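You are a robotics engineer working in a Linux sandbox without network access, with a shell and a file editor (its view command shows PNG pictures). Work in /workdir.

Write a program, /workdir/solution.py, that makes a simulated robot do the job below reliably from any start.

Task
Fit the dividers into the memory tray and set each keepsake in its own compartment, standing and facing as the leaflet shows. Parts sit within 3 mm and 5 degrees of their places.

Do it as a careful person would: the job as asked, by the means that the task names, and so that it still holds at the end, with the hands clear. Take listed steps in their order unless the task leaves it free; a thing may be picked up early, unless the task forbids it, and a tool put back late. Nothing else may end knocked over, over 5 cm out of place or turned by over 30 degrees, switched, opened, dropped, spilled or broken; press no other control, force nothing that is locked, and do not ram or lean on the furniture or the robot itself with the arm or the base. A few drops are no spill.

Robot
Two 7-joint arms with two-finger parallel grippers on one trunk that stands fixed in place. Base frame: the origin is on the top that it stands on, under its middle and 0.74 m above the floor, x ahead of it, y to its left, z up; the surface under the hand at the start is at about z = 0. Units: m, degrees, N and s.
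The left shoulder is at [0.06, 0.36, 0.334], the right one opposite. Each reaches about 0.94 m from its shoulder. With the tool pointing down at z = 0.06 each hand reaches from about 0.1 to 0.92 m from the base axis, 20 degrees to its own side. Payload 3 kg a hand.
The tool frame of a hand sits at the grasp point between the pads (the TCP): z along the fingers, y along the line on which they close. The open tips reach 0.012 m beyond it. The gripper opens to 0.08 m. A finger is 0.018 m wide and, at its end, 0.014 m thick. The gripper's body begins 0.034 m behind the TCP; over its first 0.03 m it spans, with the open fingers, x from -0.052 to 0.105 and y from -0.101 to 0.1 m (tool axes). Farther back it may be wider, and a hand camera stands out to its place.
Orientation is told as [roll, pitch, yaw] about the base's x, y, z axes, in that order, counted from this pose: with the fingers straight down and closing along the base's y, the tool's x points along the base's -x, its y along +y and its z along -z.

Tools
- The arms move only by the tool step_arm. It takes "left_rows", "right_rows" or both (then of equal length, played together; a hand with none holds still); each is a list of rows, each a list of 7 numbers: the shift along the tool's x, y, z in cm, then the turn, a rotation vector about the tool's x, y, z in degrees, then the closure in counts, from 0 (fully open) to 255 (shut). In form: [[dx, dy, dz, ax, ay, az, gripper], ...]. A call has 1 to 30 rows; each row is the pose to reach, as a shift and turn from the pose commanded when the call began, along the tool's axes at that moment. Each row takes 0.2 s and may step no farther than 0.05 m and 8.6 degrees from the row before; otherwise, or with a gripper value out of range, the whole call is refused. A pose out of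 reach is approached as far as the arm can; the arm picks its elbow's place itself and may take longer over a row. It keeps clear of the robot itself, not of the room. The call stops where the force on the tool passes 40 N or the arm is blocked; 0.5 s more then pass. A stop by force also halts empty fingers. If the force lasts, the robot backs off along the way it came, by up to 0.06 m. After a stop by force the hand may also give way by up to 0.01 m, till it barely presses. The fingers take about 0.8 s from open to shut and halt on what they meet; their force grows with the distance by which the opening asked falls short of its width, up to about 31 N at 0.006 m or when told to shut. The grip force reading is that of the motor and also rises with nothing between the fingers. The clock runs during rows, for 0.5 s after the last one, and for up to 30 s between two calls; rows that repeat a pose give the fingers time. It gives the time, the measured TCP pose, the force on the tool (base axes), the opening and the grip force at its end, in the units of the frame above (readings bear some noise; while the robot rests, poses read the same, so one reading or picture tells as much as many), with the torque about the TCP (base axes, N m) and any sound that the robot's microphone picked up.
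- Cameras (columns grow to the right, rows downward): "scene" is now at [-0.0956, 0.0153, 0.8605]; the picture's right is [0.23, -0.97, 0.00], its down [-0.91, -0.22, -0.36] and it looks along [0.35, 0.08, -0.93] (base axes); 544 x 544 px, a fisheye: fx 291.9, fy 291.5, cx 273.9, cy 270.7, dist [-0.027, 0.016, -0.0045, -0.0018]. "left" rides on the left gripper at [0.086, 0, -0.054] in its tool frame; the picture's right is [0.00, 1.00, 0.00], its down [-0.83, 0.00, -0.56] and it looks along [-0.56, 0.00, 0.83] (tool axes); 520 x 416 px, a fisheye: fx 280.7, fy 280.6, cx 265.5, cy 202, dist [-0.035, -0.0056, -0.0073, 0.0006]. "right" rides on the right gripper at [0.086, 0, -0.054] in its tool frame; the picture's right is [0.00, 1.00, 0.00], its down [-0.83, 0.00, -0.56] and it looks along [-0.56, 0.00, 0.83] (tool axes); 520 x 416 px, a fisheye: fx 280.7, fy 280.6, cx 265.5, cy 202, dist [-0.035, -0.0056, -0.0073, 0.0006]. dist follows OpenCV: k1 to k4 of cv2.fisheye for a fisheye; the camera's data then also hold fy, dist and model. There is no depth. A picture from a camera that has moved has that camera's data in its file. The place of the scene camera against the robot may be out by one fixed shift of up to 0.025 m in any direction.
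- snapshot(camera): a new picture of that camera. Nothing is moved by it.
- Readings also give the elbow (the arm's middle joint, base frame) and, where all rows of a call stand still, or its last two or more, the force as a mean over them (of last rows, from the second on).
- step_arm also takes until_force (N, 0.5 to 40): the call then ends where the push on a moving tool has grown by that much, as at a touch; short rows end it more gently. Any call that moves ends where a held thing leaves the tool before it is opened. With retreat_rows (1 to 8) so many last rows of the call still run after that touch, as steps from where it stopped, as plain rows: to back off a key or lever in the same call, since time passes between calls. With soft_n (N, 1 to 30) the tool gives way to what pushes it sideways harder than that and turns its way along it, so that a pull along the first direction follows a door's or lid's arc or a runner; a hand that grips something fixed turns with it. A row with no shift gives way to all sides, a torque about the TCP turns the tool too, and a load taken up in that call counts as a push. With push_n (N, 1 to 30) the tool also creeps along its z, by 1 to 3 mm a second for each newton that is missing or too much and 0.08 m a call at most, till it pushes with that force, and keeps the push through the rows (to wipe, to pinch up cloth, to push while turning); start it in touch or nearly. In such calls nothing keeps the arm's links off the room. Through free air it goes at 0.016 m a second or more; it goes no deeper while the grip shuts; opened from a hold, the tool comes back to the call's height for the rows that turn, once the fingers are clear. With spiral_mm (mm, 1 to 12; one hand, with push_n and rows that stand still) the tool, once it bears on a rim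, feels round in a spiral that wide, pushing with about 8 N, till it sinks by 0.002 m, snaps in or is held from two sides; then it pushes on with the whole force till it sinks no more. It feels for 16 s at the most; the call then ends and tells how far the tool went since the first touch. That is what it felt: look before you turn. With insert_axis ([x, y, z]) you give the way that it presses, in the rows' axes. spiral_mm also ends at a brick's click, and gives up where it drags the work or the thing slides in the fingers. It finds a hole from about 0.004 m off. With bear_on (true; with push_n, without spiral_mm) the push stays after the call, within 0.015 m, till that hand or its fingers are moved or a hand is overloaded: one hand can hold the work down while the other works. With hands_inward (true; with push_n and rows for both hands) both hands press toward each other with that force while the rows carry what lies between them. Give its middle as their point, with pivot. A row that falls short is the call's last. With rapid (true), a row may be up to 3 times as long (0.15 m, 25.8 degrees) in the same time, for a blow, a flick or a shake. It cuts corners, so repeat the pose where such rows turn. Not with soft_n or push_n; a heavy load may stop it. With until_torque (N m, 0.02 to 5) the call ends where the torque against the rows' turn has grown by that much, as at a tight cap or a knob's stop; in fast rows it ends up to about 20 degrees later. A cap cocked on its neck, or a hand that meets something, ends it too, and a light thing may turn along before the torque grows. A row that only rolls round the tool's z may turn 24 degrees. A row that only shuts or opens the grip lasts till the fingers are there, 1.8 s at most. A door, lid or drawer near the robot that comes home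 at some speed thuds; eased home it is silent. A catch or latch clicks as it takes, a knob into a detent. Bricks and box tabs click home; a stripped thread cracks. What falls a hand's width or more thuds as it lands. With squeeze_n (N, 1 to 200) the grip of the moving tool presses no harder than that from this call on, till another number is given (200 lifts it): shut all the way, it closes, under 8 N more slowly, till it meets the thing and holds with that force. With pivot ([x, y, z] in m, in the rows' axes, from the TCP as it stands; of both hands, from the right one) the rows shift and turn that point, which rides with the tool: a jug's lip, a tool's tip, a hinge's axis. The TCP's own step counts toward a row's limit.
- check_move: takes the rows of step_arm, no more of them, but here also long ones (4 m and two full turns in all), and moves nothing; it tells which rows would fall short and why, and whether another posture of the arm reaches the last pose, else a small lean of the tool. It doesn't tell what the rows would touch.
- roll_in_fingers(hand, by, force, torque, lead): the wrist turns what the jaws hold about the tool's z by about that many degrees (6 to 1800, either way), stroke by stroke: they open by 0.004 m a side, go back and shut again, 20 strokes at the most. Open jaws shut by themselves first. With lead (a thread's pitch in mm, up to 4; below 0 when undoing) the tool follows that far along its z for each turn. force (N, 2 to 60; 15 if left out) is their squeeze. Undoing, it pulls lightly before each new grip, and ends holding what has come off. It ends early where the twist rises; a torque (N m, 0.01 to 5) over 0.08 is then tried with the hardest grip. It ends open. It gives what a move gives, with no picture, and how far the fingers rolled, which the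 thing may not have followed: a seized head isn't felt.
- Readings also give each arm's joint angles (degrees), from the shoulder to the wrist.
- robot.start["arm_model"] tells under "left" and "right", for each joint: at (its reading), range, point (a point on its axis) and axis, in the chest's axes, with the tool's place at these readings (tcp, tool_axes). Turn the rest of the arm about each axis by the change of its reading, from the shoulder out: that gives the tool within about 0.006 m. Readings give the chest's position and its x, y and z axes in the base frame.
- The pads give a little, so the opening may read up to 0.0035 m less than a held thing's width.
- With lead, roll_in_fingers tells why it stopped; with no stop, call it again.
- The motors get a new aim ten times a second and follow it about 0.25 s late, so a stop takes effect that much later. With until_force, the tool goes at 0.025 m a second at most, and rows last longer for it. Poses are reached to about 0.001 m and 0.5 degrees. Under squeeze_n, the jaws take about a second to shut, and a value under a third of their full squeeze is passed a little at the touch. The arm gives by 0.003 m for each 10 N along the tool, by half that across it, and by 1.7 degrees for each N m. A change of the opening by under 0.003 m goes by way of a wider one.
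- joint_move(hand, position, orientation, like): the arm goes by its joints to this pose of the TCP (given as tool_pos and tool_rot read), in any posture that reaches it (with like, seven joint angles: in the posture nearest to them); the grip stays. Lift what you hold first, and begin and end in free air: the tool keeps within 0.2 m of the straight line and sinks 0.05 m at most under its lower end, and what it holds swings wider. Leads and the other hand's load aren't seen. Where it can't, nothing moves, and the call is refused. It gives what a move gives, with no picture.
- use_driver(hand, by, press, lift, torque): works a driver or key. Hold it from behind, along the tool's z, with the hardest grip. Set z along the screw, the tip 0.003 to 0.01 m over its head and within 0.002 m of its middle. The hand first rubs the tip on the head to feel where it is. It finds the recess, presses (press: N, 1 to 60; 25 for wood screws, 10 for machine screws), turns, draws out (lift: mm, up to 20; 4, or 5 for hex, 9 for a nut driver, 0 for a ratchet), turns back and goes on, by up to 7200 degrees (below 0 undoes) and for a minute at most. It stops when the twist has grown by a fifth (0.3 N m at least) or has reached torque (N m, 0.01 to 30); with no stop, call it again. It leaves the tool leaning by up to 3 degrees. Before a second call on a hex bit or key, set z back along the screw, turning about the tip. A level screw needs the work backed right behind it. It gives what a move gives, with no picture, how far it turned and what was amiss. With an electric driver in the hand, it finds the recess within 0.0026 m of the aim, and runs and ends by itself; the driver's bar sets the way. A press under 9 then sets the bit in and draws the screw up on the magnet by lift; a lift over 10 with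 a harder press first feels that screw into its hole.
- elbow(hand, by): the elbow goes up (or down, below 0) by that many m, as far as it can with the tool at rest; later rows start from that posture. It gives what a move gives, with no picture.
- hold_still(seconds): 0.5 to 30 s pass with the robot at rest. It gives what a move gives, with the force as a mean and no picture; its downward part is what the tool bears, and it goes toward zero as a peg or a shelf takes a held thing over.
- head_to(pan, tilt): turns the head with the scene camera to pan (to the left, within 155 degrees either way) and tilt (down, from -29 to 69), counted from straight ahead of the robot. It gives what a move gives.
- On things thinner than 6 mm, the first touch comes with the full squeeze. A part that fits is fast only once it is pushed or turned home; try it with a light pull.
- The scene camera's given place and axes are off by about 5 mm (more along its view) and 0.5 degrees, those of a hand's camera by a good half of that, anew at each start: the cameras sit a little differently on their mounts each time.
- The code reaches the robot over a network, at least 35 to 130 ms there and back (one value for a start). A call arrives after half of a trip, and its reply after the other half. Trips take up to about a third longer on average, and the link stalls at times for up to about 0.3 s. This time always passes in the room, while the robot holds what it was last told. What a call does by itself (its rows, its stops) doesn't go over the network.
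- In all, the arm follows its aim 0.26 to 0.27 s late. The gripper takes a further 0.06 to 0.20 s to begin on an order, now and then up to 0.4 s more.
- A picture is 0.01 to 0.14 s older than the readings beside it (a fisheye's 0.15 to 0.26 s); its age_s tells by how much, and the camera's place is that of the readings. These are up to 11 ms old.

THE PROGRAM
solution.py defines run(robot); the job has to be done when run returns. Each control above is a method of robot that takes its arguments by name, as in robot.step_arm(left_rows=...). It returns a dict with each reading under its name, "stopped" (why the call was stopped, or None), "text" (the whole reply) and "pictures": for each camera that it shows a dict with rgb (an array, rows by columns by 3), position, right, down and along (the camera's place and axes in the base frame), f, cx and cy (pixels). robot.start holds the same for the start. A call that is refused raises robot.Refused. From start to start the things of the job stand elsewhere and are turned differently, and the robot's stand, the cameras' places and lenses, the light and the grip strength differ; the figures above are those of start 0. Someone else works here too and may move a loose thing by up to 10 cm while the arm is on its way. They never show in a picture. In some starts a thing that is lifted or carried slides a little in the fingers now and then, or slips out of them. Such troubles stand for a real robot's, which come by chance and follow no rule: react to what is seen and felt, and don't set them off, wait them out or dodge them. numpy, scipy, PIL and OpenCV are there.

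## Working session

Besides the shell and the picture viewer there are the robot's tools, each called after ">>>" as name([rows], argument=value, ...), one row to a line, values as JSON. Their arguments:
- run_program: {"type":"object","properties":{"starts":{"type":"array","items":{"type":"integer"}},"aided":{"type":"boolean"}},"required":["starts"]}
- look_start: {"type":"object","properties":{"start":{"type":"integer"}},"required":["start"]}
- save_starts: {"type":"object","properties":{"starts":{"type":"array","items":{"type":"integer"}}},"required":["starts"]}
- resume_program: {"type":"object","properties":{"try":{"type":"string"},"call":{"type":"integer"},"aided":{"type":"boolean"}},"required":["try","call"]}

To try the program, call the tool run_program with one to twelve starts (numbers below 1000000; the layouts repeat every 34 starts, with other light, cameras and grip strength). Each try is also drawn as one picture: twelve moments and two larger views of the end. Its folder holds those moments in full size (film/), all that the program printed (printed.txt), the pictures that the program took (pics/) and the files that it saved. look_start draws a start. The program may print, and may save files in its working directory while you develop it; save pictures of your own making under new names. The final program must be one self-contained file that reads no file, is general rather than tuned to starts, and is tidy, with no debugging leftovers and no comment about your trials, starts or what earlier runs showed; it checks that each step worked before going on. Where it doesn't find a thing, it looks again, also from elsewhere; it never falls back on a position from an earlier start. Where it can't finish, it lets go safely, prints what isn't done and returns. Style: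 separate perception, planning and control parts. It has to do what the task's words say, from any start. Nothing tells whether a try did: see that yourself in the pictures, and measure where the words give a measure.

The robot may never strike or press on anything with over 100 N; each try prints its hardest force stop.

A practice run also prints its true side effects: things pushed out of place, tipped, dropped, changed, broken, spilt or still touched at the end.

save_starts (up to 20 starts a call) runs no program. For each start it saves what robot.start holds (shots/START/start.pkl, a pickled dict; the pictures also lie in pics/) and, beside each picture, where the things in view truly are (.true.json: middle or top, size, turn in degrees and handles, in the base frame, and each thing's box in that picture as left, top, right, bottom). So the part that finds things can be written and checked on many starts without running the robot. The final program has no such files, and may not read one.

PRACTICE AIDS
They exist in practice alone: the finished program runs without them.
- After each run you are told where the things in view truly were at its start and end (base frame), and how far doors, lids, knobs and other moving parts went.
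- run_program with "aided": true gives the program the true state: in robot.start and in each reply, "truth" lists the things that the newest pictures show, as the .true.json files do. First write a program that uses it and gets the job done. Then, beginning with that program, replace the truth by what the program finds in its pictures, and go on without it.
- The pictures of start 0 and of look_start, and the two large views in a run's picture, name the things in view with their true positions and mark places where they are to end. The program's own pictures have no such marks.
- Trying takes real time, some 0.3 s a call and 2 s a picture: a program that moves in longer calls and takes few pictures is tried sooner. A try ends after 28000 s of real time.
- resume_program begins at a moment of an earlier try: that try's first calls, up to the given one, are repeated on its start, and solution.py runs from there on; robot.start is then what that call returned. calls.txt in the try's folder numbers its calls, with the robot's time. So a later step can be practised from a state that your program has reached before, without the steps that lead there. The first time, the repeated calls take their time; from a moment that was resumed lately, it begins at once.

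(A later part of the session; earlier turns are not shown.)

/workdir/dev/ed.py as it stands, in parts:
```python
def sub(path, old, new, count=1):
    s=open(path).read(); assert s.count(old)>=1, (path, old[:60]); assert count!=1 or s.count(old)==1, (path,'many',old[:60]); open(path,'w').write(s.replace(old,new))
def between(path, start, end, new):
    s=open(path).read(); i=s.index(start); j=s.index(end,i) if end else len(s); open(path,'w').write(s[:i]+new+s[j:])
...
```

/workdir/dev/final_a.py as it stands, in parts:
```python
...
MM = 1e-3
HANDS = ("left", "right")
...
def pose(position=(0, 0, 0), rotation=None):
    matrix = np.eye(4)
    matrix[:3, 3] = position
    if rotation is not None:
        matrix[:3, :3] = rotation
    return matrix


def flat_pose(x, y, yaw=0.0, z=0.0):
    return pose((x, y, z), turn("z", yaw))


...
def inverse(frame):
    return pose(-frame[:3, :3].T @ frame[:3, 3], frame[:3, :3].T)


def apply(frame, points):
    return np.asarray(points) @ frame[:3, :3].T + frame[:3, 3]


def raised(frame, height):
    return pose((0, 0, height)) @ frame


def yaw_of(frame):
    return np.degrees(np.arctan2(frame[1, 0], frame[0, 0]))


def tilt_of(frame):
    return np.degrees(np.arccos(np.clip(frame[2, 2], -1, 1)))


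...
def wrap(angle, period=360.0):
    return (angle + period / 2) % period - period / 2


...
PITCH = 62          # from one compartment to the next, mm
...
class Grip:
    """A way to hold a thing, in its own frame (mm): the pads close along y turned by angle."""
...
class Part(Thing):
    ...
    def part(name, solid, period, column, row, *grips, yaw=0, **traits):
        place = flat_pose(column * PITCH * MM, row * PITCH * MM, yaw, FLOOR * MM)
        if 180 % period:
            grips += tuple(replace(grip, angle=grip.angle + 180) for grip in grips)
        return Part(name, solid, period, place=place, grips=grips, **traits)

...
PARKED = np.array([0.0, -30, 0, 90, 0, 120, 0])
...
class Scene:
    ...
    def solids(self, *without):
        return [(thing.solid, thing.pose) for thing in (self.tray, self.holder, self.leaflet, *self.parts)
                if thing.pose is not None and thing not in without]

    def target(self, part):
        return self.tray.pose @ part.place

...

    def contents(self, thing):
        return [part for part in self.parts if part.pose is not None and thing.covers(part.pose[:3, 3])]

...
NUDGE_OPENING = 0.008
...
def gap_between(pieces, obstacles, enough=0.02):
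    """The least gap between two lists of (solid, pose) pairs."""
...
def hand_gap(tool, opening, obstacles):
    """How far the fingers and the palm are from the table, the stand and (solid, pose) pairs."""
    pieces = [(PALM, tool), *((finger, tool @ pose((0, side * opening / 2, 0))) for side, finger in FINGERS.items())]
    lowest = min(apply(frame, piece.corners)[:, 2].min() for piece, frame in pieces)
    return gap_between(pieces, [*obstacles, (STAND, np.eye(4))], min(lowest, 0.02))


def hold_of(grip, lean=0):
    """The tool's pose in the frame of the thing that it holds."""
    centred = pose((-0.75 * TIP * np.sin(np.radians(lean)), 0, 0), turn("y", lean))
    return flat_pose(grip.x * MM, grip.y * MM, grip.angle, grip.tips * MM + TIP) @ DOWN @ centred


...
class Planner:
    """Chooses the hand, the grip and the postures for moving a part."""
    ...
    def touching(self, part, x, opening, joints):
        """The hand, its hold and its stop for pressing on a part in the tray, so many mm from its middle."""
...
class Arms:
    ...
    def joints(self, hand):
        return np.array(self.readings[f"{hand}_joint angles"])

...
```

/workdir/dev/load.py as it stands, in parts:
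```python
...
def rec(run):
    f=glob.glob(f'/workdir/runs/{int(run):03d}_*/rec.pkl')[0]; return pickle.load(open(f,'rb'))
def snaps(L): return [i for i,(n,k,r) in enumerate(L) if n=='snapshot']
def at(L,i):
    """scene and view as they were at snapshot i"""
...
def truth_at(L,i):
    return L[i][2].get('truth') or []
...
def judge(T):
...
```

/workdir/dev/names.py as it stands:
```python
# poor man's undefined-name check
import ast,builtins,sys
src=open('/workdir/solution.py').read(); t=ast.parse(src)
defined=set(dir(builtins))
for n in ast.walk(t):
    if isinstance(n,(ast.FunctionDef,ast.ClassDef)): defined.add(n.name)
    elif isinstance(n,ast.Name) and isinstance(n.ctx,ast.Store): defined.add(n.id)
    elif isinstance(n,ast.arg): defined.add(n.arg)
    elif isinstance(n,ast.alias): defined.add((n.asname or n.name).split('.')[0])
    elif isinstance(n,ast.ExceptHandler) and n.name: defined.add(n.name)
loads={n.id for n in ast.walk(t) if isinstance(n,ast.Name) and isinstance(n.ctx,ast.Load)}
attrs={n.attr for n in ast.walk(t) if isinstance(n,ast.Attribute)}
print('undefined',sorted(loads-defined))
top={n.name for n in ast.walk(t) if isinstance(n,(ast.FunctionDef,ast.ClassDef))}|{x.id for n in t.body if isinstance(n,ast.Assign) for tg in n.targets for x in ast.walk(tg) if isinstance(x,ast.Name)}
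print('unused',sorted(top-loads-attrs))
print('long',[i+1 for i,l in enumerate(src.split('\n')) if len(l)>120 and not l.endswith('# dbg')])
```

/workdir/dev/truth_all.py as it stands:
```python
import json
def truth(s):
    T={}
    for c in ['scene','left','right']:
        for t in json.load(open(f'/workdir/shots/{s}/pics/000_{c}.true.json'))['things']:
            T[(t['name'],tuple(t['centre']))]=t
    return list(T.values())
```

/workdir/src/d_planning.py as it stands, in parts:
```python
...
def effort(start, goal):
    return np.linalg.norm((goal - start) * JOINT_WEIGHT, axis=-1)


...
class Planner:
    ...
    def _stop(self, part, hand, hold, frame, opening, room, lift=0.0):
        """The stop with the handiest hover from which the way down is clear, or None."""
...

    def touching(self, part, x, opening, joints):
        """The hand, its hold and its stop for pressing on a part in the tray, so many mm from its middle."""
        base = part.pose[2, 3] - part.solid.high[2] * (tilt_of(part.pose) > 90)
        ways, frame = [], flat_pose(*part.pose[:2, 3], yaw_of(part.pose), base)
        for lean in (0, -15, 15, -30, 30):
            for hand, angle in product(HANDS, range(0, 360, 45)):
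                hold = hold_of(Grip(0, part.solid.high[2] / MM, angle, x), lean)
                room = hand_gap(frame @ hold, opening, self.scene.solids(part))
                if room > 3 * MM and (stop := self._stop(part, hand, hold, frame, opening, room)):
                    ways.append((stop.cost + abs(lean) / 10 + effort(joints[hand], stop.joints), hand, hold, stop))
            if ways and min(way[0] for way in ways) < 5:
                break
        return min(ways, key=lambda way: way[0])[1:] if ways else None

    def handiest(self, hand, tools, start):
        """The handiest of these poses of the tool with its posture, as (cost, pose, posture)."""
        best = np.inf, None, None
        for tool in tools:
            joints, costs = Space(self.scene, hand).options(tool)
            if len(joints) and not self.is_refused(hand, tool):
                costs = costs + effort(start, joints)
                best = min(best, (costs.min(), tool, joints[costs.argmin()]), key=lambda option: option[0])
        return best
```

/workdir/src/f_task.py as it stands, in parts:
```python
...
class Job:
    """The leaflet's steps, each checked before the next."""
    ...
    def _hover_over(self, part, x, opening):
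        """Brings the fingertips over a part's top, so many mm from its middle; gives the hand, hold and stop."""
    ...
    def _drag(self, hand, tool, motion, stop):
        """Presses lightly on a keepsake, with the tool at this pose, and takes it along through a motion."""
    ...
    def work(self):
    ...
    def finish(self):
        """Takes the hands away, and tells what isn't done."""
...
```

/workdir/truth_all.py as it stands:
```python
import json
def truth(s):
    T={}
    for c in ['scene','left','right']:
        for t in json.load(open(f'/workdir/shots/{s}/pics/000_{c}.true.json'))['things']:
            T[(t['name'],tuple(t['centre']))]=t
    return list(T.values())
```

View /workdir/pics/m.png

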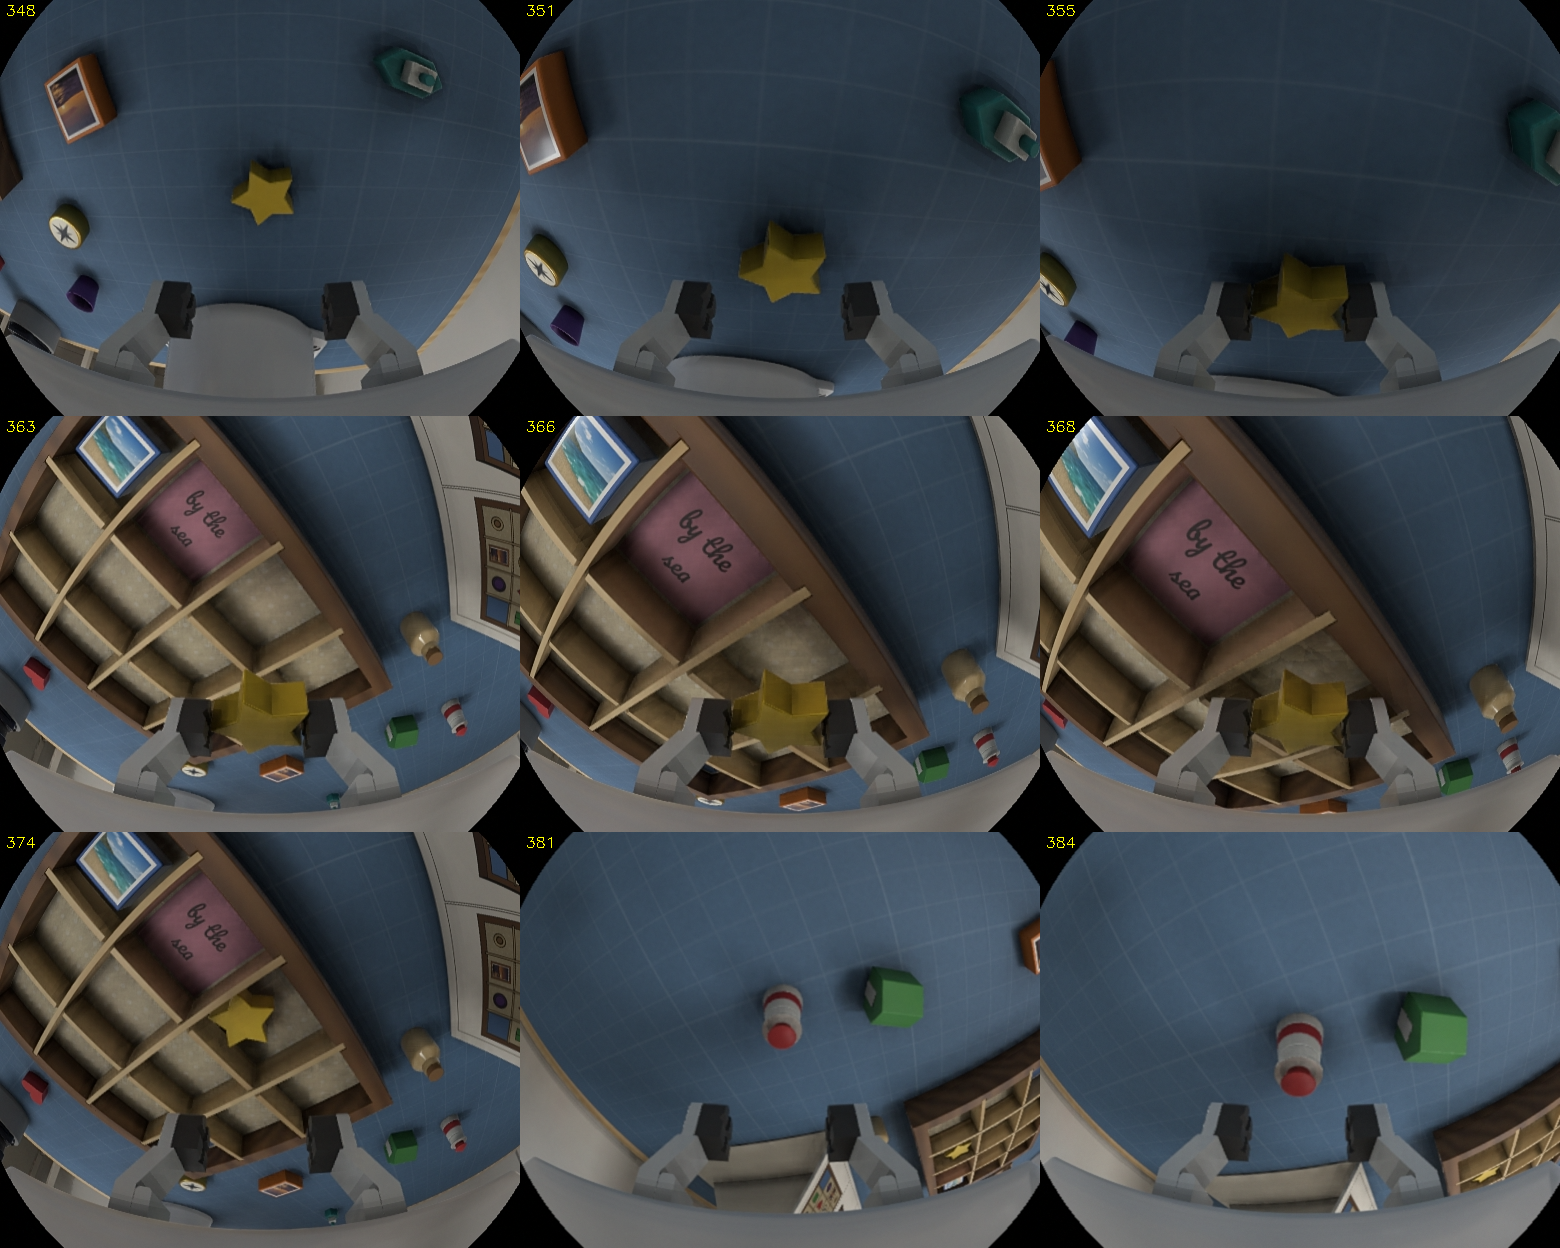

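```bash
cd /workdir/dev; export OMP_NUM_THREADS=1 OPENBLAS_NUM_THREADS=1; sed -n 360,378p ../runs/038_start405/calls.txt; cat > t_nudge.py <<'E'
from load import *
L=pickle.load(open(sorted(glob.glob('/workdir/runs/036*/rec.pkl'))[0],'rb')); i=snaps(L)[-1]; sc,v=at(L,i); pl=Planner(sc)
for p in sc.parts: p.pose=sc.target(p); p.fitted=True
for p in sc.parts[5:]:
    if not p.draggable: continue
    out=[]
    for ang in (0,45,135,225,270):
      for yaw in (0,20):
        d=0
        while True:
            f=sc.target(p)@flat_pose((d+1)*MM*np.cos(np.radians(ang)),(d+1)*MM*np.sin(np.radians(ang)),yaw)
            if gap_between([(p.solid,raised(f,.003))],sc.solids(p))<0.0003: break
            d+=1; p.pose=f
        rooms=[max(hand_gap(p.pose@hold_of(Grip(0,p.solid.high[2]/MM,a,0)),o,sc.solids(p)) for a in range(0,360,45))*1000 for o in (.008,0)]
        w=pl.touching(p,0,NUDGE_OPENING,{h:PARKED for h in HANDS})
        out.append(f'{ang}/{yaw} d{d} r{rooms[0]:.1f},{rooms[1]:.1f} {"ok" if w else "NO"}')
    p.pose=sc.target(p)
    print(p.name,' | '.join(out),flush=True)
E
timeout 500 python t_nudge.py
```

```text
360 543.3 s step_arm
361 544.8 s step_arm
362 544.9 s snapshot
363 547.5 s joint_move
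364 549.5 s joint_move
365 551.4 s joint_move
366 553.1 s joint_move
367 554.4 s step_arm
368 554.5 s snapshot
369 554.9 s check_move
370 556.3 s step_arm
371 556.4 s snapshot
372 557.9 s step_arm
373 559.1 s step_arm
374 560.7 s step_arm
375 561.8 s step_arm
376 561.9 s snapshot
377 563.6 s step_arm
378 565.0 s step_arm
beach photo 0/0 d6 r11.0,14.0 ok | 0/20 d2 r7.1,10.3 ok | 45/0 d9 r4.6,8.6 ok | 45/20 d3 r5.8,8.5 ok | 135/0 d9 r4.6,8.6 ok | 135/20 d3 r6.0,9.0 ok | 225/0 d9 r4.6,8.6 ok | 225/20 d3 r5.9,8.5 ok | 270/0 d11 r9.0,9.0 ok | 270/20 d5 r7.2,8.7 ok
star 0/0 d9 r11.0,11.0 ok | 0/20 d12 r2.2,3.1 NO | 45/0 d12 r2.5,6.5 NO | 45/20 d14 r-0.9,2.8 NO | 135/0 d12 r2.5,6.5 NO | 135/20 d12 r0.5,3.6 NO | 225/0 d13 r1.8,5.8 NO | 225/20 d12 r0.5,3.7 NO | 270/0 d12 r8.0,8.0 ok | 270/20 d9 r4.4,5.7 ok
compass 0/0 d10 r10.0,10.0 ok | 0/20 d10 r3.5,4.7 ok | 45/0 d15 r0.4,4.4 NO | 45/20 d15 r-1.6,2.2 NO | 135/0 d15 r0.4,4.4 NO | 135/20 d15 r-1.6,2.1 NO | 225/0 d15 r0.4,4.4 NO | 225/20 d15 r-1.6,2.2 NO | 270/0 d10 r10.0,10.0 ok | 270/20 d10 r3.5,4.8 ok
heart 0/0 d9 r11.0,11.0 ok | 0/20 d13 r1.2,2.6 NO | 45/0 d13 r1.8,5.8 NO | 45/20 d12 r0.5,3.7 NO | 135/0 d13 r1.8,5.8 NO | 135/20 d10 r1.6,4.9 NO | 225/0 d13 r1.8,5.8 NO | 225/20 d10 r1.7,4.9 NO | 270/0 d13 r7.0,7.0 ok | 270/20 d14 r0.4,1.7 NO
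sunset photo 0/0 d11 r9.0,9.0 ok | 0/20 d5 r7.3,8.8 ok | 45/0 d9 r4.6,8.6 ok | 45/20 d3 r5.8,8.6 ok | 135/0 d9 r4.6,8.6 ok | 135/20 d3 r5.9,8.6 ok | 225/0 d9 r4.6,8.6 ok | 225/20 d3 r5.8,8.7 ok | 270/0 d6 r11.0,14.0 ok | 270/20 d2 r7.2,10.1 ok
pail 0/0 d13 r7.0,7.0 ok | 0/20 d13 r3.4,3.4 ok | 45/0 d18 r3.4,3.4 ok | 45/20 d18 r3.4,3.4 ok | 135/0 d18 r3.4,3.4 ok | 135/20 d18 r3.4,3.4 ok | 225/0 d18 r3.4,3.4 ok | 225/20 d18 r3.4,3.4 ok | 270/0 d13 r7.0,7.0 ok | 270/20 d13 r3.4,3.4 ok
```

```bash
cd /workdir; cat dev/x18.py; cat build.sh; cat dev/wrap.py; cat dev/s.sh; grep -n "^def wrap" -A6 src/a_base.py; grep -n "^def unit" -A4 src/a_base.py
```

```text
def _run(robot):
    job = Job(robot); sc, arms = job.scene, job.arms
    rng = np.random.default_rng(int(abs(robot.start["left_tool_pos"][0]) * 1e4) + int(abs(robot.start["right_tool_pos"][1]) * 1e4))
    flat = [p for p in sc.parts if p.draggable]
    todo = [flat[k] for k in rng.permutation(len(flat))[:2]]
    lift = Fitter._lift
    def dropping(self):
        lift(self)
        if self.part in todo and self.move.final:
            todo.remove(self.part); move, hand, part = self.move, self.hand, self.part
            if part.is_divider:
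                stop = job.planner.redirect(move, False).place
                job.pilot.hover(hand, stop)
                arms.glide(hand, raised(stop.frame @ move.hold, 0.05) @ pose(rotation=turn("x", rng.choice([-20, 20]))))
                print("DROP", part.name)
            else:
                job.pilot.hover(hand, move.place)
                cells = [flat_pose(c * PITCH * MM, r * PITCH * MM, 0, FLOOR * MM) for c in (-1.5, -.5, .5, 1.5) for r in (-1, 0, 1)]
                cells = [c for c in cells if not any(difference(p.place, c)[0] < 0.01 for p in sc.parts[5:] if p.fitted or p is part) and difference(part.place, c)[0] < 0.14]
                cell = cells[rng.integers(0, len(cells))]
                at = sc.tray.pose @ cell @ pose((*rng.uniform(-0.006, 0.006, 2), 0))
                goal = pose((at - move.place.frame)[:3, 3] + (0, 0, 0.05)) @ move.place.frame @ flat_pose(0, 0, rng.uniform(-20, 20)) @ move.hold
                arms.glide(hand, raised(goal, 0.025)); arms.feel(hand, raised(goal, -0.022), 0.004, 4)
                print("DROP", part.name, (cell[:2, 3] / PITCH / MM).round(1))
            load = arms.loads.pop(hand)
            arms.release(hand, move.grasp.width + 0.008)
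            arms.glide(hand, raised(arms.aim[hand], 0.05))
            arms.release(hand, 0); arms.loads[hand] = load; arms.follow(hand, [arms.aim[hand]])
    Fitter._lift = dropping
    try:
        job.work()
    except Setback as s:
        print("Stopped:", s)
    job.finish()
    print("fitted", "".join("+" if p.fitted else "-" for p in sc.parts))
#!/bin/sh
cd /workdir
if [ "$1" = final ]; then cat src/*.py | grep -v '# dbg$' > solution.py; else cat src/*.py dev/wrap.py $1 > solution.py; fi
python -m py_compile solution.py


import pickle as _pk, time as _tm, traceback as _tb
np.set_printoptions(suppress=True, linewidth=200, precision=4)
_run = run
class _Rec:
    def __init__(s, r):
        s.t0 = _tm.time(); s._r = r; s.start = r.start; s.Refused = r.Refused; s.log = [("start", {}, dict(r.start))]; s.t = {}
    def __getattr__(s, n):
        def f(**k):
            t = _tm.time()
            if t - s.t0 > 2700: raise TimeoutError("dev limit")
            try:
                r = getattr(s._r, n)(**k)
            except s.Refused as e:
                s.log.append((n, k, "refused: " + str(e))); raise
            s.t[n] = s.t.get(n, 0) + _tm.time() - t
            s.log.append((n, k, dict(r))); return r
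        return f
def run(robot):
    import builtins
    rec = _Rec(robot); t = _tm.time(); lines = []
    globals()["print"] = lambda *a: lines.append(f"[{len(rec.log) - 1}] " + " ".join(map(str, a)))
    look = Pilot.look
    def noted(job, name):
        view = look(job, name); sc = job.scene; c = view.camera
        rec.log[-1][2]["belief"] = dict(name=name, table=(sc.table.low, sc.table.high), camera=(c.mount_error.copy(), c.shift.copy(), c.tint.copy()),
            poses=[t.pose for t in (sc.tray, sc.holder, sc.leaflet, *sc.parts)], fitted=[p.fitted for p in sc.parts])
        return view
    Pilot.look = noted
    try:
        _run(rec)
    except Exception:
        lines.append(_tb.format_exc()); builtins.print(lines[-1][-600:])
    _pk.dump(rec.log, open("rec.pkl", "wb")); open("notes.txt", "w").write("\n".join(lines) + "\n")
    builtins.print(lines[-1][-200:], "| real", round(_tm.time() - t), {k: round(v) for k, v in rec.t.items()})
#!/bin/sh
# setbacks of the runs with this prefix
for r in /workdir/runs/$1*; do echo "== $(basename $r)"; grep -E "^\[[0-9]+\] [a-z ]+: |travel|view:|nogauge|refused|nudge| False |stop:" $r/notes.txt | grep -v "changed by as much" | sed -E 's/^\[([0-9]+)\] +/\1 /' | cut -c1-${2:-130} | uniq -c -f1 | sed -E 's/^ +1 //; s/^ +([0-9]+) /(x\1) /' | head -${3:-14}; done
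94:def wrap(angle, period=360.0):
95-    return (angle + period / 2) % period - period / 2
96-
97-
98-def unit(vector):
99-    return vector / (np.linalg.norm(vector, axis=-1, keepdims=True) + 1e-12)
100-
98:def unit(vector):
99-    return vector / (np.linalg.norm(vector, axis=-1, keepdims=True) + 1e-12)
100-
101-
102-def box(x, y, z):
```

```bash
cd /workdir/dev; export OMP_NUM_THREADS=1 OPENBLAS_NUM_THREADS=1; cp -r ../src src_v10; python - <<'E'
from ed import *
between(L,'    def touching(self','    def handiest(self','''    def touching(self, part, x, opening, joints):
        """The hand, its hold and its stop for pressing on a part in the tray, so many mm from its middle.

        On a keepsake that lies in a corner, the fingertips keep toward the middle of the compartment.
        """
        base = part.pose[2, 3] - part.solid.high[2] * (tilt_of(part.pose) > 90)
        ways, frame = [], flat_pose(*part.pose[:2, 3], yaw_of(part.pose), base)
        inward = apply(inverse(frame), self.scene.compartment_at(part.centre)) * [1, 1, 0]
        for lean, share in product((0, -15, 15, -30, 30), (0,) if part.is_divider else (0, 0.3, 0.5)):
            for hand, angle in product(HANDS, range(0, 360, 45)):
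                hold = pose(share * inward) @ hold_of(Grip(0, part.solid.high[2] / MM, angle, x), lean)
                room = hand_gap(frame @ hold, opening, self.scene.solids(part))
                if room > 3 * MM and (stop := self._stop(part, hand, hold, frame, opening, room)):
                    cost = stop.cost + abs(lean) / 10 + share + effort(joints[hand], stop.joints)
                    ways.append((cost, hand, hold, stop))
            if ways and min(way[0] for way in ways) < 5:
                break
        return min(ways, key=lambda way: way[0])[1:] if ways else None

''')
sub(P,'''    def contents(self, thing):''','''    def compartment_at(self, point):
        """The middle of the compartment that a point lies in."""
        x, y, z = apply(inverse(self.tray.pose), point) / MM
        return apply(self.tray.pose, np.array([x - wrap(x - PITCH / 2, PITCH), y - wrap(y, PITCH), z]) * MM)

    def contents(self, thing):''')
E
cat ed.py; grep -n "def touching" -A24 ../src/d_planning.py | tail -8; timeout 500 python t_nudge.py | sed -E 's/ r[-0-9.,]+//g'
```

```text
def sub(path, old, new, count=1):
    s=open(path).read(); assert s.count(old)>=1, (path, old[:60]); assert count!=1 or s.count(old)==1, (path,'many',old[:60]); open(path,'w').write(s.replace(old,new))
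def between(path, start, end, new):
    s=open(path).read(); i=s.index(start); j=s.index(end,i) if end else len(s); open(path,'w').write(s[:i]+new+s[j:])
A,K,R,P,L,C,T=['/workdir/src/'+n+'.py' for n in ('a_base','b_kit','b_robot','c_perception','d_planning','e_control','f_task')]
510-        return min(ways, key=lambda way: way[0])[1:] if ways else None
511-
512-    def handiest(self, hand, tools, start):
513-        """The handiest of these poses of the tool with its posture, as (cost, pose, posture)."""
514-        best = np.inf, None, None
515-        for tool in tools:
516-            joints, costs = Space(self.scene, hand).options(tool)
517-            if len(joints) and not self.is_refused(hand, tool):
beach photo 0/0 d6 ok | 0/20 d2 ok | 45/0 d9 ok | 45/20 d3 ok | 135/0 d9 ok | 135/20 d3 ok | 225/0 d9 ok | 225/20 d3 ok | 270/0 d11 ok | 270/20 d5 ok
star 0/0 d9 ok | 0/20 d12 ok | 45/0 d12 ok | 45/20 d14 ok | 135/0 d12 ok | 135/20 d12 ok | 225/0 d13 ok | 225/20 d12 ok | 270/0 d12 ok | 270/20 d9 ok
compass 0/0 d10 ok | 0/20 d10 ok | 45/0 d15 ok | 45/20 d15 ok | 135/0 d15 ok | 135/20 d15 ok | 225/0 d15 ok | 225/20 d15 ok | 270/0 d10 ok | 270/20 d10 ok
heart 0/0 d9 ok | 0/20 d13 ok | 45/0 d13 ok | 45/20 d12 ok | 135/0 d13 ok | 135/20 d10 ok | 225/0 d13 ok | 225/20 d10 ok | 270/0 d13 ok | 270/20 d14 ok
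sunset photo 0/0 d11 ok | 0/20 d5 ok | 45/0 d9 ok | 45/20 d3 ok | 135/0 d9 ok | 135/20 d3 ok | 225/0 d9 ok | 225/20 d3 ok | 270/0 d6 ok | 270/20 d2 ok
pail 0/0 d13 ok | 0/20 d13 ok | 45/0 d18 ok | 45/20 d18 ok | 135/0 d18 ok | 135/20 d18 ok | 225/0 d18 ok | 225/20 d18 ok | 270/0 d13 ok | 270/20 d13 ok
```

```bash
cd /workdir; cat > dev/x19.py <<'E'
def _run(robot):
    job = Job(robot); sc, arms = job.scene, job.arms
    rng = np.random.default_rng(int(abs(robot.start["left_tool_pos"][0]) * 1e4) + int(abs(robot.start["right_tool_pos"][1]) * 1e4))
    todo = [p for p in sc.parts if p.name in ("star", "compass", "heart")]
    fit = Job.fit
    def cornering(self, part, limit):
        if not part.is_divider and part.name not in ("star", "compass", "heart", "lighthouse"):
            return
        fit(self, part, limit)
        if part in todo and part.fitted:
            todo.remove(part)
            ang, yaw, d, f = np.radians(45 + 90 * rng.integers(4) + rng.uniform(-10, 10)), rng.uniform(-25, 25), 0, None
            while True:
                g = sc.target(part) @ flat_pose(d * MM * np.cos(ang), d * MM * np.sin(ang), yaw)
                if gap_between([(part.solid, raised(g, .003))], sc.solids(part)) < 0.0003: break
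                f = g; d += 1
            motion = f @ inverse(sc.target(part))
            hand, hold, stop = self._hover_over(part, 0, 0)
            back = pose(-0.4 * (f - sc.target(part))[:3, 3])
            print("CORNER", part.name, d, round(yaw))
            self._drag(hand, back @ stop.frame @ hold, motion, stop)
            fit(self, part, limit)
    Job.fit = cornering
    try:
        job.work()
    except Setback as s:
        print("Stopped:", s)
    job.finish()
    print("fitted", "".join("+" if p.fitted else "-" for p in sc.parts))
E
./build.sh dev/x19.py
```

```text
(no output)
```

>>> run_program(starts=[405,330,331,332], aided=true)

```text
start 405: the program ran to its end; ended at 745 s after 495 calls; force stops 0; side effects: none; picture: runs/039_start405/film.png
truly, at the start (base frame, m): memory tray middle [0.351, -0.033, 0.017], turned -82.0 degrees; long divider middle [0.341, 0.303, 0.018], turned -75.0 degrees; long divider middle [0.381, 0.314, 0.018], turned -75.0 degrees; short divider middle [0.219, 0.272, 0.018], turned -75.0 degrees; short divider middle [0.259, 0.282, 0.018], turned -75.0 degrees; short divider middle [0.3, 0.293, 0.018], turned -75.0 degrees; beach photo block middle [0.407, -0.227, 0.009], turned 100.0 degrees; yellow star middle [0.251, -0.387, 0.008], turned 150.0 degrees; toy lighthouse middle [0.537, -0.286, 0.023], turned -99.0 degrees; toy boat middle [0.329, -0.462, 0.015], turned -100.0 degrees; brass compass middle [0.22, -0.226, 0.008], turned -135.0 degrees; heart keepsake middle [0.154, -0.014, 0.008], turned 69.0 degrees; toy beach hut middle [0.469, -0.272, 0.017], turned 64.0 degrees; sand bottle middle [0.504, -0.133, 0.021], turned 96.0 degrees; sunset photo block middle [0.319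, -0.276, 0.009], turned 104.0 degrees; toy pail middle [0.138, -0.204, 0.014], turned -44.0 degrees
truly, at the end (base frame, m): memory tray middle [0.348, -0.032, 0.017], turned -83.0 degrees; long divider middle [0.318, -0.037, 0.022], turned -83.0 degrees; long divider middle [0.379, -0.028, 0.022], turned -83.0 degrees; short divider middle [0.341, 0.029, 0.022], turned 7.0 degrees; short divider middle [0.349, -0.032, 0.022], turned 7.0 degrees; short divider middle [0.357, -0.094, 0.022], turned 7.0 degrees; beach photo block middle [0.407, -0.227, 0.009], turned 100.0 degrees; yellow star middle [0.415, -0.057, 0.018], turned -155.0 degrees; toy lighthouse middle [0.422, -0.116, 0.033], turned -26.0 degrees; toy boat middle [0.329, -0.462, 0.015], turned -100.0 degrees; brass compass middle [0.343, -0.001, 0.018], turned -172.0 degrees; heart keepsake middle [0.353, -0.062, 0.018], turned -83.0 degrees; toy beach hut middle [0.469, -0.272, 0.017], turned 64.0 degrees; sand bottle middle [0.504, -0.133, 0.021], turned 96.0 degrees; sunset photo block middle [0.319, -0.276, 0.009], turned 104.0 degrees; toy pail middle [0.138, -0.204, 0.014], turned -44.0 degrees
[495] fitted +++++-++-++---- | real 555 {'head_to': 0, 'joint_move': 89, 'snapshot': 88, 'step_arm': 304, 'check_move': 4, 'hold_still': 11}

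start 330: the program ran to its end; ended at 717 s after 493 calls; force stops 0; side effects: none; picture: runs/039_start330/film.png
truly, at the start (base frame, m): memory tray middle [0.361, 0.126, 0.017], turned -90.0 degrees; long divider middle [0.377, 0.44, 0.018], turned -99.0 degrees; long divider middle [0.419, 0.434, 0.018], turned -99.0 degrees; short divider middle [0.253, 0.459, 0.018], turned -99.0 degrees; short divider middle [0.294, 0.453, 0.018], turned -99.0 degrees; short divider middle [0.336, 0.447, 0.018], turned -99.0 degrees; beach photo block middle [0.079, -0.172, 0.009], turned -70.0 degrees; yellow star middle [0.244, -0.187, 0.008], turned 179.0 degrees; toy lighthouse middle [0.51, -0.037, 0.023], turned 54.0 degrees; toy boat middle [0.484, -0.194, 0.015], turned -34.0 degrees; brass compass middle [0.312, -0.092, 0.008], turned -154.0 degrees; heart keepsake middle [0.194, 0.132, 0.008], turned 165.0 degrees; toy beach hut middle [0.476, -0.103, 0.017], turned 80.0 degrees; sand bottle middle [0.182, 0.008, 0.021], turned -124.0 degrees; sunset photo block middle [0.37, -0.163, 0.009], turned 76.0 degrees; toy pail middle [0.156, -0.136, 0.014], turned -41.0 degrees
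truly, at the end (base frame, m): memory tray middle [0.358, 0.128, 0.017], turned -90.0 degrees; long divider middle [0.327, 0.127, 0.022], turned -90.0 degrees; long divider middle [0.389, 0.128, 0.022], turned -90.0 degrees; short divider middle [0.358, 0.19, 0.022], turned -180.0 degrees; short divider middle [0.358, 0.128, 0.022], turned 0.0 degrees; short divider middle [0.359, 0.066, 0.022], turned 0.0 degrees; beach photo block middle [0.079, -0.172, 0.009], turned -70.0 degrees; yellow star middle [0.422, 0.095, 0.018], turned -162.0 degrees; toy lighthouse middle [0.42, 0.036, 0.033], turned 99.0 degrees; toy boat middle [0.484, -0.194, 0.015], turned -34.0 degrees; brass compass middle [0.358, 0.159, 0.018], turned -90.0 degrees; heart keepsake middle [0.359, 0.096, 0.018], turned -89.0 degrees; toy beach hut middle [0.476, -0.103, 0.017], turned 80.0 degrees; sand bottle middle [0.182, 0.008, 0.021], turned -124.0 degrees; sunset photo block middle [0.37, -0.163, 0.009], turned 76.0 degrees; toy pail middle [0.156, -0.136, 0.014], turned -41.0 degrees
[493] fitted +++++-++-++---- | real 545 {'head_to': 1, 'joint_move': 96, 'snapshot': 80, 'step_arm': 292, 'check_move': 5, 'hold_still': 14}

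start 331: the program ran to its end; ended at 890 s after 553 calls; force stops 0; side effects: none; picture: runs/039_start331/film.png
truly, at the start (base frame, m): memory tray middle [0.316, -0.197, 0.017], turned -99.0 degrees; long divider middle [0.287, 0.124, 0.018], turned -112.0 degrees; long divider middle [0.326, 0.108, 0.018], turned -112.0 degrees; short divider middle [0.171, 0.172, 0.018], turned -112.0 degrees; short divider middle [0.209, 0.156, 0.018], turned -112.0 degrees; short divider middle [0.248, 0.14, 0.018], turned -112.0 degrees; beach photo block middle [0.535, -0.492, 0.009], turned 63.0 degrees; yellow star middle [0.112, -0.131, 0.008], turned 46.0 degrees; toy lighthouse middle [0.167, -0.542, 0.023], turned -16.0 degrees; toy boat middle [0.407, -0.436, 0.015], turned -74.0 degrees; brass compass middle [0.321, -0.456, 0.008], turned 126.0 degrees; heart keepsake middle [0.424, -0.593, 0.008], turned 90.0 degrees; toy beach hut middle [0.333, -0.573, 0.017], turned 3.0 degrees; sand bottle middle [0.517, -0.364, 0.021], turned -165.0 degrees; sunset photo block middle [0.264, -0.533, 0.009], turned -24.0 degrees; toy pail middle [0.526, -0.424, 0.014], turned -175.0 degrees
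truly, at the end (base frame, m): memory tray middle [0.313, -0.198, 0.017], turned -99.0 degrees; long divider middle [0.282, -0.193, 0.022], turned -99.0 degrees; long divider middle [0.344, -0.203, 0.022], turned -99.0 degrees; short divider middle [0.323, -0.137, 0.022], turned -9.0 degrees; short divider middle [0.313, -0.198, 0.022], turned 171.0 degrees; short divider middle [0.303, -0.259, 0.022], turned -9.0 degrees; beach photo block middle [0.535, -0.492, 0.009], turned 63.0 degrees; yellow star middle [0.366, -0.239, 0.018], turned 115.0 degrees; toy lighthouse middle [0.36, -0.298, 0.033], turned 18.0 degrees; toy boat middle [0.407, -0.436, 0.015], turned -74.0 degrees; brass compass middle [0.317, -0.167, 0.018], turned 171.0 degrees; heart keepsake middle [0.309, -0.228, 0.018], turned -100.0 degrees; toy beach hut middle [0.333, -0.573, 0.017], turned 3.0 degrees; sand bottle middle [0.517, -0.364, 0.021], turned -165.0 degrees; sunset photo block middle [0.264, -0.533, 0.009], turned -24.0 degrees; toy pail middle [0.526, -0.424, 0.014], turned -175.0 degrees
[553] fitted +++++-++-++---- | real 632 {'head_to': 1, 'joint_move': 112, 'snapshot': 91, 'step_arm': 347, 'check_move': 5, 'hold_still': 16}

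start 332: the program ran to its end; ended at 698 s after 476 calls; force stops 0; side effects: none; picture: runs/039_start332/film.png
truly, at the start (base frame, m): memory tray middle [0.336, 0.01, 0.017], turned -90.0 degrees; long divider middle [0.36, 0.328, 0.018], turned -92.0 degrees; long divider middle [0.402, 0.327, 0.018], turned -92.0 degrees; short divider middle [0.234, 0.332, 0.018], turned -92.0 degrees; short divider middle [0.276, 0.331, 0.018], turned -92.0 degrees; short divider middle [0.318, 0.33, 0.018], turned -92.0 degrees; beach photo block middle [0.371, -0.423, 0.009], turned 95.0 degrees; yellow star middle [0.149, -0.025, 0.008], turned 85.0 degrees; toy lighthouse middle [0.312, -0.166, 0.023], turned 144.0 degrees; toy boat middle [0.554, -0.246, 0.015], turned 133.0 degrees; brass compass middle [0.285, -0.329, 0.008], turned -21.0 degrees; heart keepsake middle [0.48, -0.236, 0.008], turned -50.0 degrees; toy beach hut middle [0.483, -0.035, 0.017], turned 39.0 degrees; sand bottle middle [0.43, -0.176, 0.021], turned 57.0 degrees; sunset photo block middle [0.192, -0.314, 0.009], turned -32.0 degrees; toy pail middle [0.387, -0.341, 0.014], turned -38.0 degrees
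truly, at the end (base frame, m): memory tray middle [0.334, 0.012, 0.017], turned -90.0 degrees; long divider middle [0.303, 0.011, 0.022], turned -90.0 degrees; long divider middle [0.366, 0.012, 0.022], turned -90.0 degrees; short divider middle [0.335, 0.074, 0.022], turned 0.0 degrees; short divider middle [0.335, 0.011, 0.022], turned 0.0 degrees; short divider middle [0.335, -0.05, 0.022], turned 0.0 degrees; beach photo block middle [0.371, -0.423, 0.009], turned 95.0 degrees; yellow star middle [0.395, -0.021, 0.018], turned 127.0 degrees; toy lighthouse middle [0.397, -0.082, 0.033], turned -171.0 degrees; toy boat middle [0.554, -0.246, 0.015], turned 133.0 degrees; brass compass middle [0.334, 0.043, 0.018], turned 0.0 degrees; heart keepsake middle [0.334, -0.019, 0.018], turned -90.0 degrees; toy beach hut middle [0.483, -0.035, 0.017], turned 39.0 degrees; sand bottle middle [0.43, -0.176, 0.021], turned 57.0 degrees; sunset photo block middle [0.192, -0.314, 0.009], turned -32.0 degrees; toy pail middle [0.387, -0.341, 0.014], turned -38.0 degrees
[476] fitted +++++-++-++---- | real 537 {'head_to': 0, 'joint_move': 79, 'snapshot': 86, 'step_arm': 299, 'check_move': 4, 'hold_still': 13}
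```

```bash
cd /workdir; ./build.sh final; python dev/names.py; for r in runs/039*; do echo == $r; grep -E "CORNER|nudge|error (star|compass|heart)|^\[[0-9]+\] [a-z ]+: " $r/notes.txt | grep -v "stop:" | sed -E 's/^\[([0-9]+)\] +/\1 /; s/ +/ /g' | cut -c1-90; done; cd dev; export OMP_NUM_THREADS=1 OPENBLAS_NUM_THREADS=1; python - <<'E'
from load import *
for f in sorted(glob.glob('/workdir/runs/039*/rec.pkl')):
    L=pickle.load(open(f,'rb')); i=snaps(L)[-1]
    print(f[14:26],[s for s in judge(truth_at(L,i)).split(' | ') if any(k in s for k in ('star','compass','heart','lightho'))])
E
```

```text
undefined []
unused ['__gt__', '__init__', 'run']
long []
== runs/039_start330
313 error star [ 1.8 -1.9 0. ] [0. 0. 3.6] 0.82 0.82
313 star nudge left 1.1
316 error star [ 1.6 -2.1 0. ] [0. 0. 3.4] 0.76 0.76
324 error star [-0.3 0.8 0. ] [ 0. 0. -0.2] 0.8 0.8
324 star nudge left 1.0
326 CORNER star 15 -20
335 error star [-9.9 8.8 0. ] [ 0. 0. -19.8] 0.29 0.77
335 star nudge left 1.4
338 error star [-10.3 8.7 0. ] [ 0. 0. -20.1] 0.29 0.85
346 error star [-0.7 0.6 0. ] [ 0. 0. -0.5] 0.85 0.85
404 error compass [-0.6 0.3 0. ] [ 0. 0. -0.] 0.76 0.76
404 compass nudge right 0.4
405 CORNER compass 16 -7
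414 error compass [-11.1 10.3 0. ] [ 0. 0. -6.9] 0.36 0.81
414 compass nudge right 0.8
417 error compass [-10.9 10.3 -0. ] [ 0. 0. -6.8] 0.28 0.76
424 error compass [-0.1 -0. 0. ] [ 0. 0. -0.6] 0.77 0.77
453 error heart [0.4 0.6 0. ] [0. 0. 0.5] 0.82 0.82
453 heart nudge right 0.5
455 CORNER heart 14 17
464 error heart [ -6.9 -10. 0. ] [ 0. 0. 14.9] 0.4 0.8
464 heart nudge right 1.0
467 error heart [ -6.8 -10.4 0. ] [ 0. 0. 15.5] 0.41 0.87
475 error heart [0.4 0.3 0. ] [0. 0. 1.1] 0.9 0.9
478 error star [-0.6 0.8 0. ] [ 0. 0. -0.3] 0.74 0.74
484 error compass [-0.3 -0.1 0. ] [ 0. 0. -0.1] 0.85 0.85
487 error heart [0.4 0.5 0. ] [0. 0. 1.6] 0.83 0.83
== runs/039_start331
338 error star [ 0.1 -1.2 0. ] [ 0. 0. -7.6] 0.88 0.88
338 star nudge left 0.5
341 error star [ 0. -1.3 0. ] [ 0. 0. -7.6] 0.81 0.81
349 error star [0. 0.7 0. ] [ 0. 0. -0.4] 0.87 0.87
349 star nudge left 0.5
351 CORNER star 12 -14
361 error star [ 9.4 -6.4 0. ] [ 0. 0. -13.] 0.34 0.76
361 star nudge left 0.9
364 error star [ 8.9 -6.2 0. ] [ 0. 0. -12.6] 0.85 0.85
372 error star [-0.8 -1.3 0. ] [ 0. 0. -2.1] 0.89 0.89
433 error compass [-0.1 1.8 0. ] [0. 0. 0.1] 0.92 0.92
433 compass nudge left 0.5
439 error compass [-0.9 1.6 0. ] [0. 0. 0.1] 0.91 0.91
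447 error compass [-0.7 -0.3 0. ] [ 0. 0. -0.6] 0.89 0.89
447 compass nudge left 0.4
449 CORNER compass 14 14
458 error compass [ 7.2 -11.6 0. ] [ 0. 0. 13.6] 0.45 0.9
458 compass nudge left 0.9
461 error compass [ 7.4 -10.5 0. ] [ 0. 0. 13.7] 0.53 0.64
469 error compass [ 0.3 -0.7 0. ] [ 0. 0. -0.3] 0.69 0.69
499 error heart [9.6 0.6 0. ] [ 0. 0. -0.9] 0.77 0.77
499 heart nudge left 0.5
505 error heart [9.4 0.3 0. ] [ 0. 0. -0.8] 0.86 0.86
513 error heart [-1.1 -0. 0. ] [0. 0. 0.1] 0.89 0.89
513 heart nudge left 0.5
515 CORNER heart 14 7
525 error heart [10.2 8.7 0. ] [0. 0. 6.9] 0.61 0.89
525 heart nudge left 0.9
528 error heart [10.1 8.7 0. ] [0. 0. 7.8] 0.7 0.82
536 error heart [-0.7 0.1 0. ] [ 0. 0. -0.7] 0.89 0.89
539 error star [-0.4 -1.1 0. ] [ 0. 0. -1.5] 0.84 0.84
545 error compass [ 0. -1.4 0. ] [ 0. 0. -0.2] 0.92 0.92
548 error heart [-0.7 0. 0. ] [ 0. 0. -0.2] 0.83 0.83
== runs/039_start332
294 error star [0.8 1.1 0. ] [0. 0. 0.2] 0.81 0.81
294 star nudge left 0.6
296 CORNER star 13 16
306 error star [-7.9 8.8 0. ] [ 0. 0. 16.5] 0.26 0.69
306 star nudge left 1.1
309 error star [-7.7 8.2 0. ] [ 0. 0. 16.7] 0.51 0.8
317 error star [-0. 0.1 0. ] [0. 0. 0.6] 0.86 0.86
375 error compass [-1.3 0.9 0. ] [0. 0. 0.3] 0.71 0.71
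375 compass nudge left 1.2
378 error compass [-1.2 0.8 0. ] [0. 0. 0.4] 0.74 0.74
385 error compass [-0.1 0.2 0. ] [0. 0. 0.5] 0.75 0.75
385 compass nudge left 1.2
387 CORNER compass 15 0
397 error compass [8.3 9.6 0. ] [0. 0. 0.9] 0.84 0.84
397 compass nudge left 1.4
400 error compass [8.6 9.1 0. ] [0. 0. 0.8] 0.8 0.8
408 error compass [ 0.1 -0.2 0. ] [ 0. 0. -0.2] 0.85 0.85
438 error heart [0.7 0.4 0. ] [0. 0. 0.7] 0.82 0.82
438 heart nudge left 0.8
440 CORNER heart 14 5
449 error heart [ 9.8 -7.6 0. ] [0. 0. 5.] 0.64 0.8
449 heart nudge left 1.1
452 error heart [ 9.9 -7.4 0. ] [0. 0. 5.] 0.85 0.85
460 error heart [ 0.2 -0.5 0. ] [0. 0. 0.4] 0.83 0.83
463 error star [0.1 0.6 0. ] [0. 0. 0.7] 0.86 0.86
469 error compass [-0.3 0.2 0. ] [ 0. 0. -0.5] 0.87 0.87
472 error heart [ 0.2 -0.4 0. ] [0. 0. 1.1] 0.85 0.85
== runs/039_start405
302 error star [-1.4 1.1 0. ] [ 0. 0. -0.3] 0.84 0.84
302 star nudge left 0.6
305 error star [-1.5 0.7 0. ] [ 0. 0. -0.1] 0.87 0.87
313 error star [-1.3 -0.1 0. ] [0. 0. 0.5] 0.91 0.91
313 star nudge left 0.6
314 CORNER star 13 -16
323 error star [-9.2 7.8 0. ] [ 0. 0. -15.5] 0.4 0.77
323 star nudge left 0.9
326 error star [-9.5 7.7 0. ] [ 0. 0. -14.9] 0.33 0.84
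334 error star [-0.5 0.7 0. ] [ 0. 0. -0.7] 0.84 0.84
395 error compass [0.1 1.2 0. ] [ 0. 0. -0.1] 0.69 0.69
395 compass nudge left 0.8
397 CORNER compass 15 3
407 error compass [ -8.9 -10.7 0. ] [0. 0. 2.1] 0.39 0.85
407 compass nudge left 1.3
410 error compass [ -8.5 -10.1 0. ] [0. 0. 2.4] 0.59 0.69
418 error compass [-1.3 -1.3 0. ] [0. 0. 0.6] 0.77 0.77
418 compass nudge left 0.8
421 error compass [-1.3 -1.2 0. ] [0. 0. 0.3] 0.72 0.72
428 error compass [-0.9 -0.2 0. ] [0. 0. 0.2] 0.74 0.74
456 error heart [-0.1 -0.6 0. ] [ 0. 0. -0.4] 0.82 0.82
456 heart nudge left 0.6
458 CORNER heart 12 -23
468 error heart [-7.5 7.5 0. ] [ 0. 0. -23.4] 0.6 0.83
468 heart nudge left 1.2
471 error heart [-7.4 7.3 0. ] [ 0. 0. -21.4] 0.5 0.9
479 error heart [-0.7 0.5 0. ] [0. 0. 1.2] 0.89 0.89
482 error star [0.1 0.8 0. ] [ 0. 0. -0.2] 0.76 0.76
488 error compass [-1. -1.5 0. ] [0. 0. 0.9] 0.9 0.9
491 error heart [-0.7 0.7 0. ] [ 0. 0. -0.1] 0.84 0.84
039_start330 ['star 0.2,1.4', 'lightho -1.0,0.0', 'compass 0.0,0.0', 'heart 1.0,1.0 1°']
039_start331 ['star 0.1,-1.7 -2°', 'lightho -1.6,0.1', 'compass -0.2,-0.9', 'heart -0.7,0.7 -1°']
039_start332 ['star 0.9,0.5 1°', 'lightho 1.0,1.0', 'compass 0.0,0.0', 'heart 0.0,0.0']
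039_start405 ['star 0.2,0.9', 'lightho -0.6,1.2', 'compass -0.4,-1.2 1°', 'heart -0.6,1.3']
```

```bash
cd /workdir; cp solution.py dev/final_b.py; grep -nE "dbg|pickle|open\(|truth|TODO|import " solution.py; grep -n "print(" solution.py; sed -n 1,25p solution.py; cat dev/chk.py
```

```text
15:from dataclasses import dataclass, field, replace
16:from functools import cached_property
17:from itertools import chain, product
19:import cv2
20:import numpy as np
21:from scipy import ndimage
22:from scipy.optimize import least_squares, linear_sum_assignment
23:from scipy.sparse.csgraph import dijkstra
24:from scipy.spatial import ConvexHull
25:from scipy.spatial.transform import Rotation
2321:                print(f"{part.name}: {setback}")
2664:                print(f"{part.name}: {setback}")
2699:                print(setback)
2701:        print("Not done: " + ", ".join(undone) if undone else "All parts are in their places.")
2709:        print(f"Stopped: {setback}")
"""Fits the dividers into the memory tray and sets each keepsake in its compartment.

Parts of this file:
  geometry    poses and solids
  the kit     shapes of the things, and where the leaflet wants them
  the body    the robot's own shape and kinematics
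  perception  cameras, finding things, fitting their shapes to pictures
  planning    arm postures, clearance, paths, choice of hand and grip
  control     guarded motions of the robot
  the job     the steps in the leaflet's order, each checked before the next

Lengths are in metres (in millimetres where shapes are written down), angles in degrees,
poses are 4 x 4 matrices in the base frame.
"""
from dataclasses import dataclass, field, replace
from functools import cached_property
from itertools import chain, product

import cv2
import numpy as np
from scipy import ndimage
from scipy.optimize import least_squares, linear_sum_assignment
from scipy.sparse.csgraph import dijkstra
from scipy.spatial import ConvexHull
from scipy.spatial.transform import Rotation
"""stdin: start, then x y yaw (mm, deg) of tray, 2 long, 3 short, and the ten keepsakes in the order of the reply"""
import sys, numpy as np
N=[('beach',-1.5,1,360),('star',.5,1,72),('light',1.5,1,0),('boat',-1.5,0,180),('compass',-.5,0,90),('heart',.5,0,360),('hut',1.5,0,180),('bottle',-1.5,-1,0),('sunset',-.5,-1,360),('pail',.5,-1,0)]
w=lambda a,p:(a+p/2)%p-p/2
R=lambda a:np.array([[np.cos(np.radians(a)),-np.sin(np.radians(a))],[np.sin(np.radians(a)),np.cos(np.radians(a))]])
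allv=[]
for line in sys.stdin:
    if not line.strip(): continue
    s,*v=line.replace(',',' ').split(); v=np.array(v,float).reshape(16,3)
    c=np.mean([v[0,:2],v[1:3,:2].mean(0),v[3:6,:2].mean(0)],0)
    yaw=v[0,2]+np.mean(w(v[:6,2]-v[0,2],90))
    d=(v[1:6,:2]-c)@R(yaw); ideal=np.round(d/31)*31
    yaw+=0.5*np.degrees((ideal[:,0]*d[:,1]-ideal[:,1]*d[:,0]).sum()/(ideal**2).sum())
    div=np.linalg.norm((v[1:6,:2]-c)@R(yaw)-ideal,axis=1).max(); assert len({tuple(i) for i in ideal})==5
    e=[]
    for (n,x,y,p),q in zip(N,v[6:]):
        at=q[:2]-(R(q[2])@[0,1.9] if n=='star' else 0)
        e.append((np.linalg.norm((at-c)@R(yaw)-[62*x,62*y]),abs(w(q[2]-yaw,p)) if p else 0,n))
    allv.append([a for a,_,_ in e]); m=max(e); t=max(e,key=lambda a:a[1])
    print(s,'OK ' if m[0]<3 and t[1]<5 and div<3 else 'BAD',f'dividers {div:.1f} mm; worst shift {m[0]:.1f} ({m[2]}); worst turn {t[1]:.1f} ({t[2]})')
print('mean',dict(zip([n[0] for n in N],np.mean(allv,0).round(1).tolist())))
```

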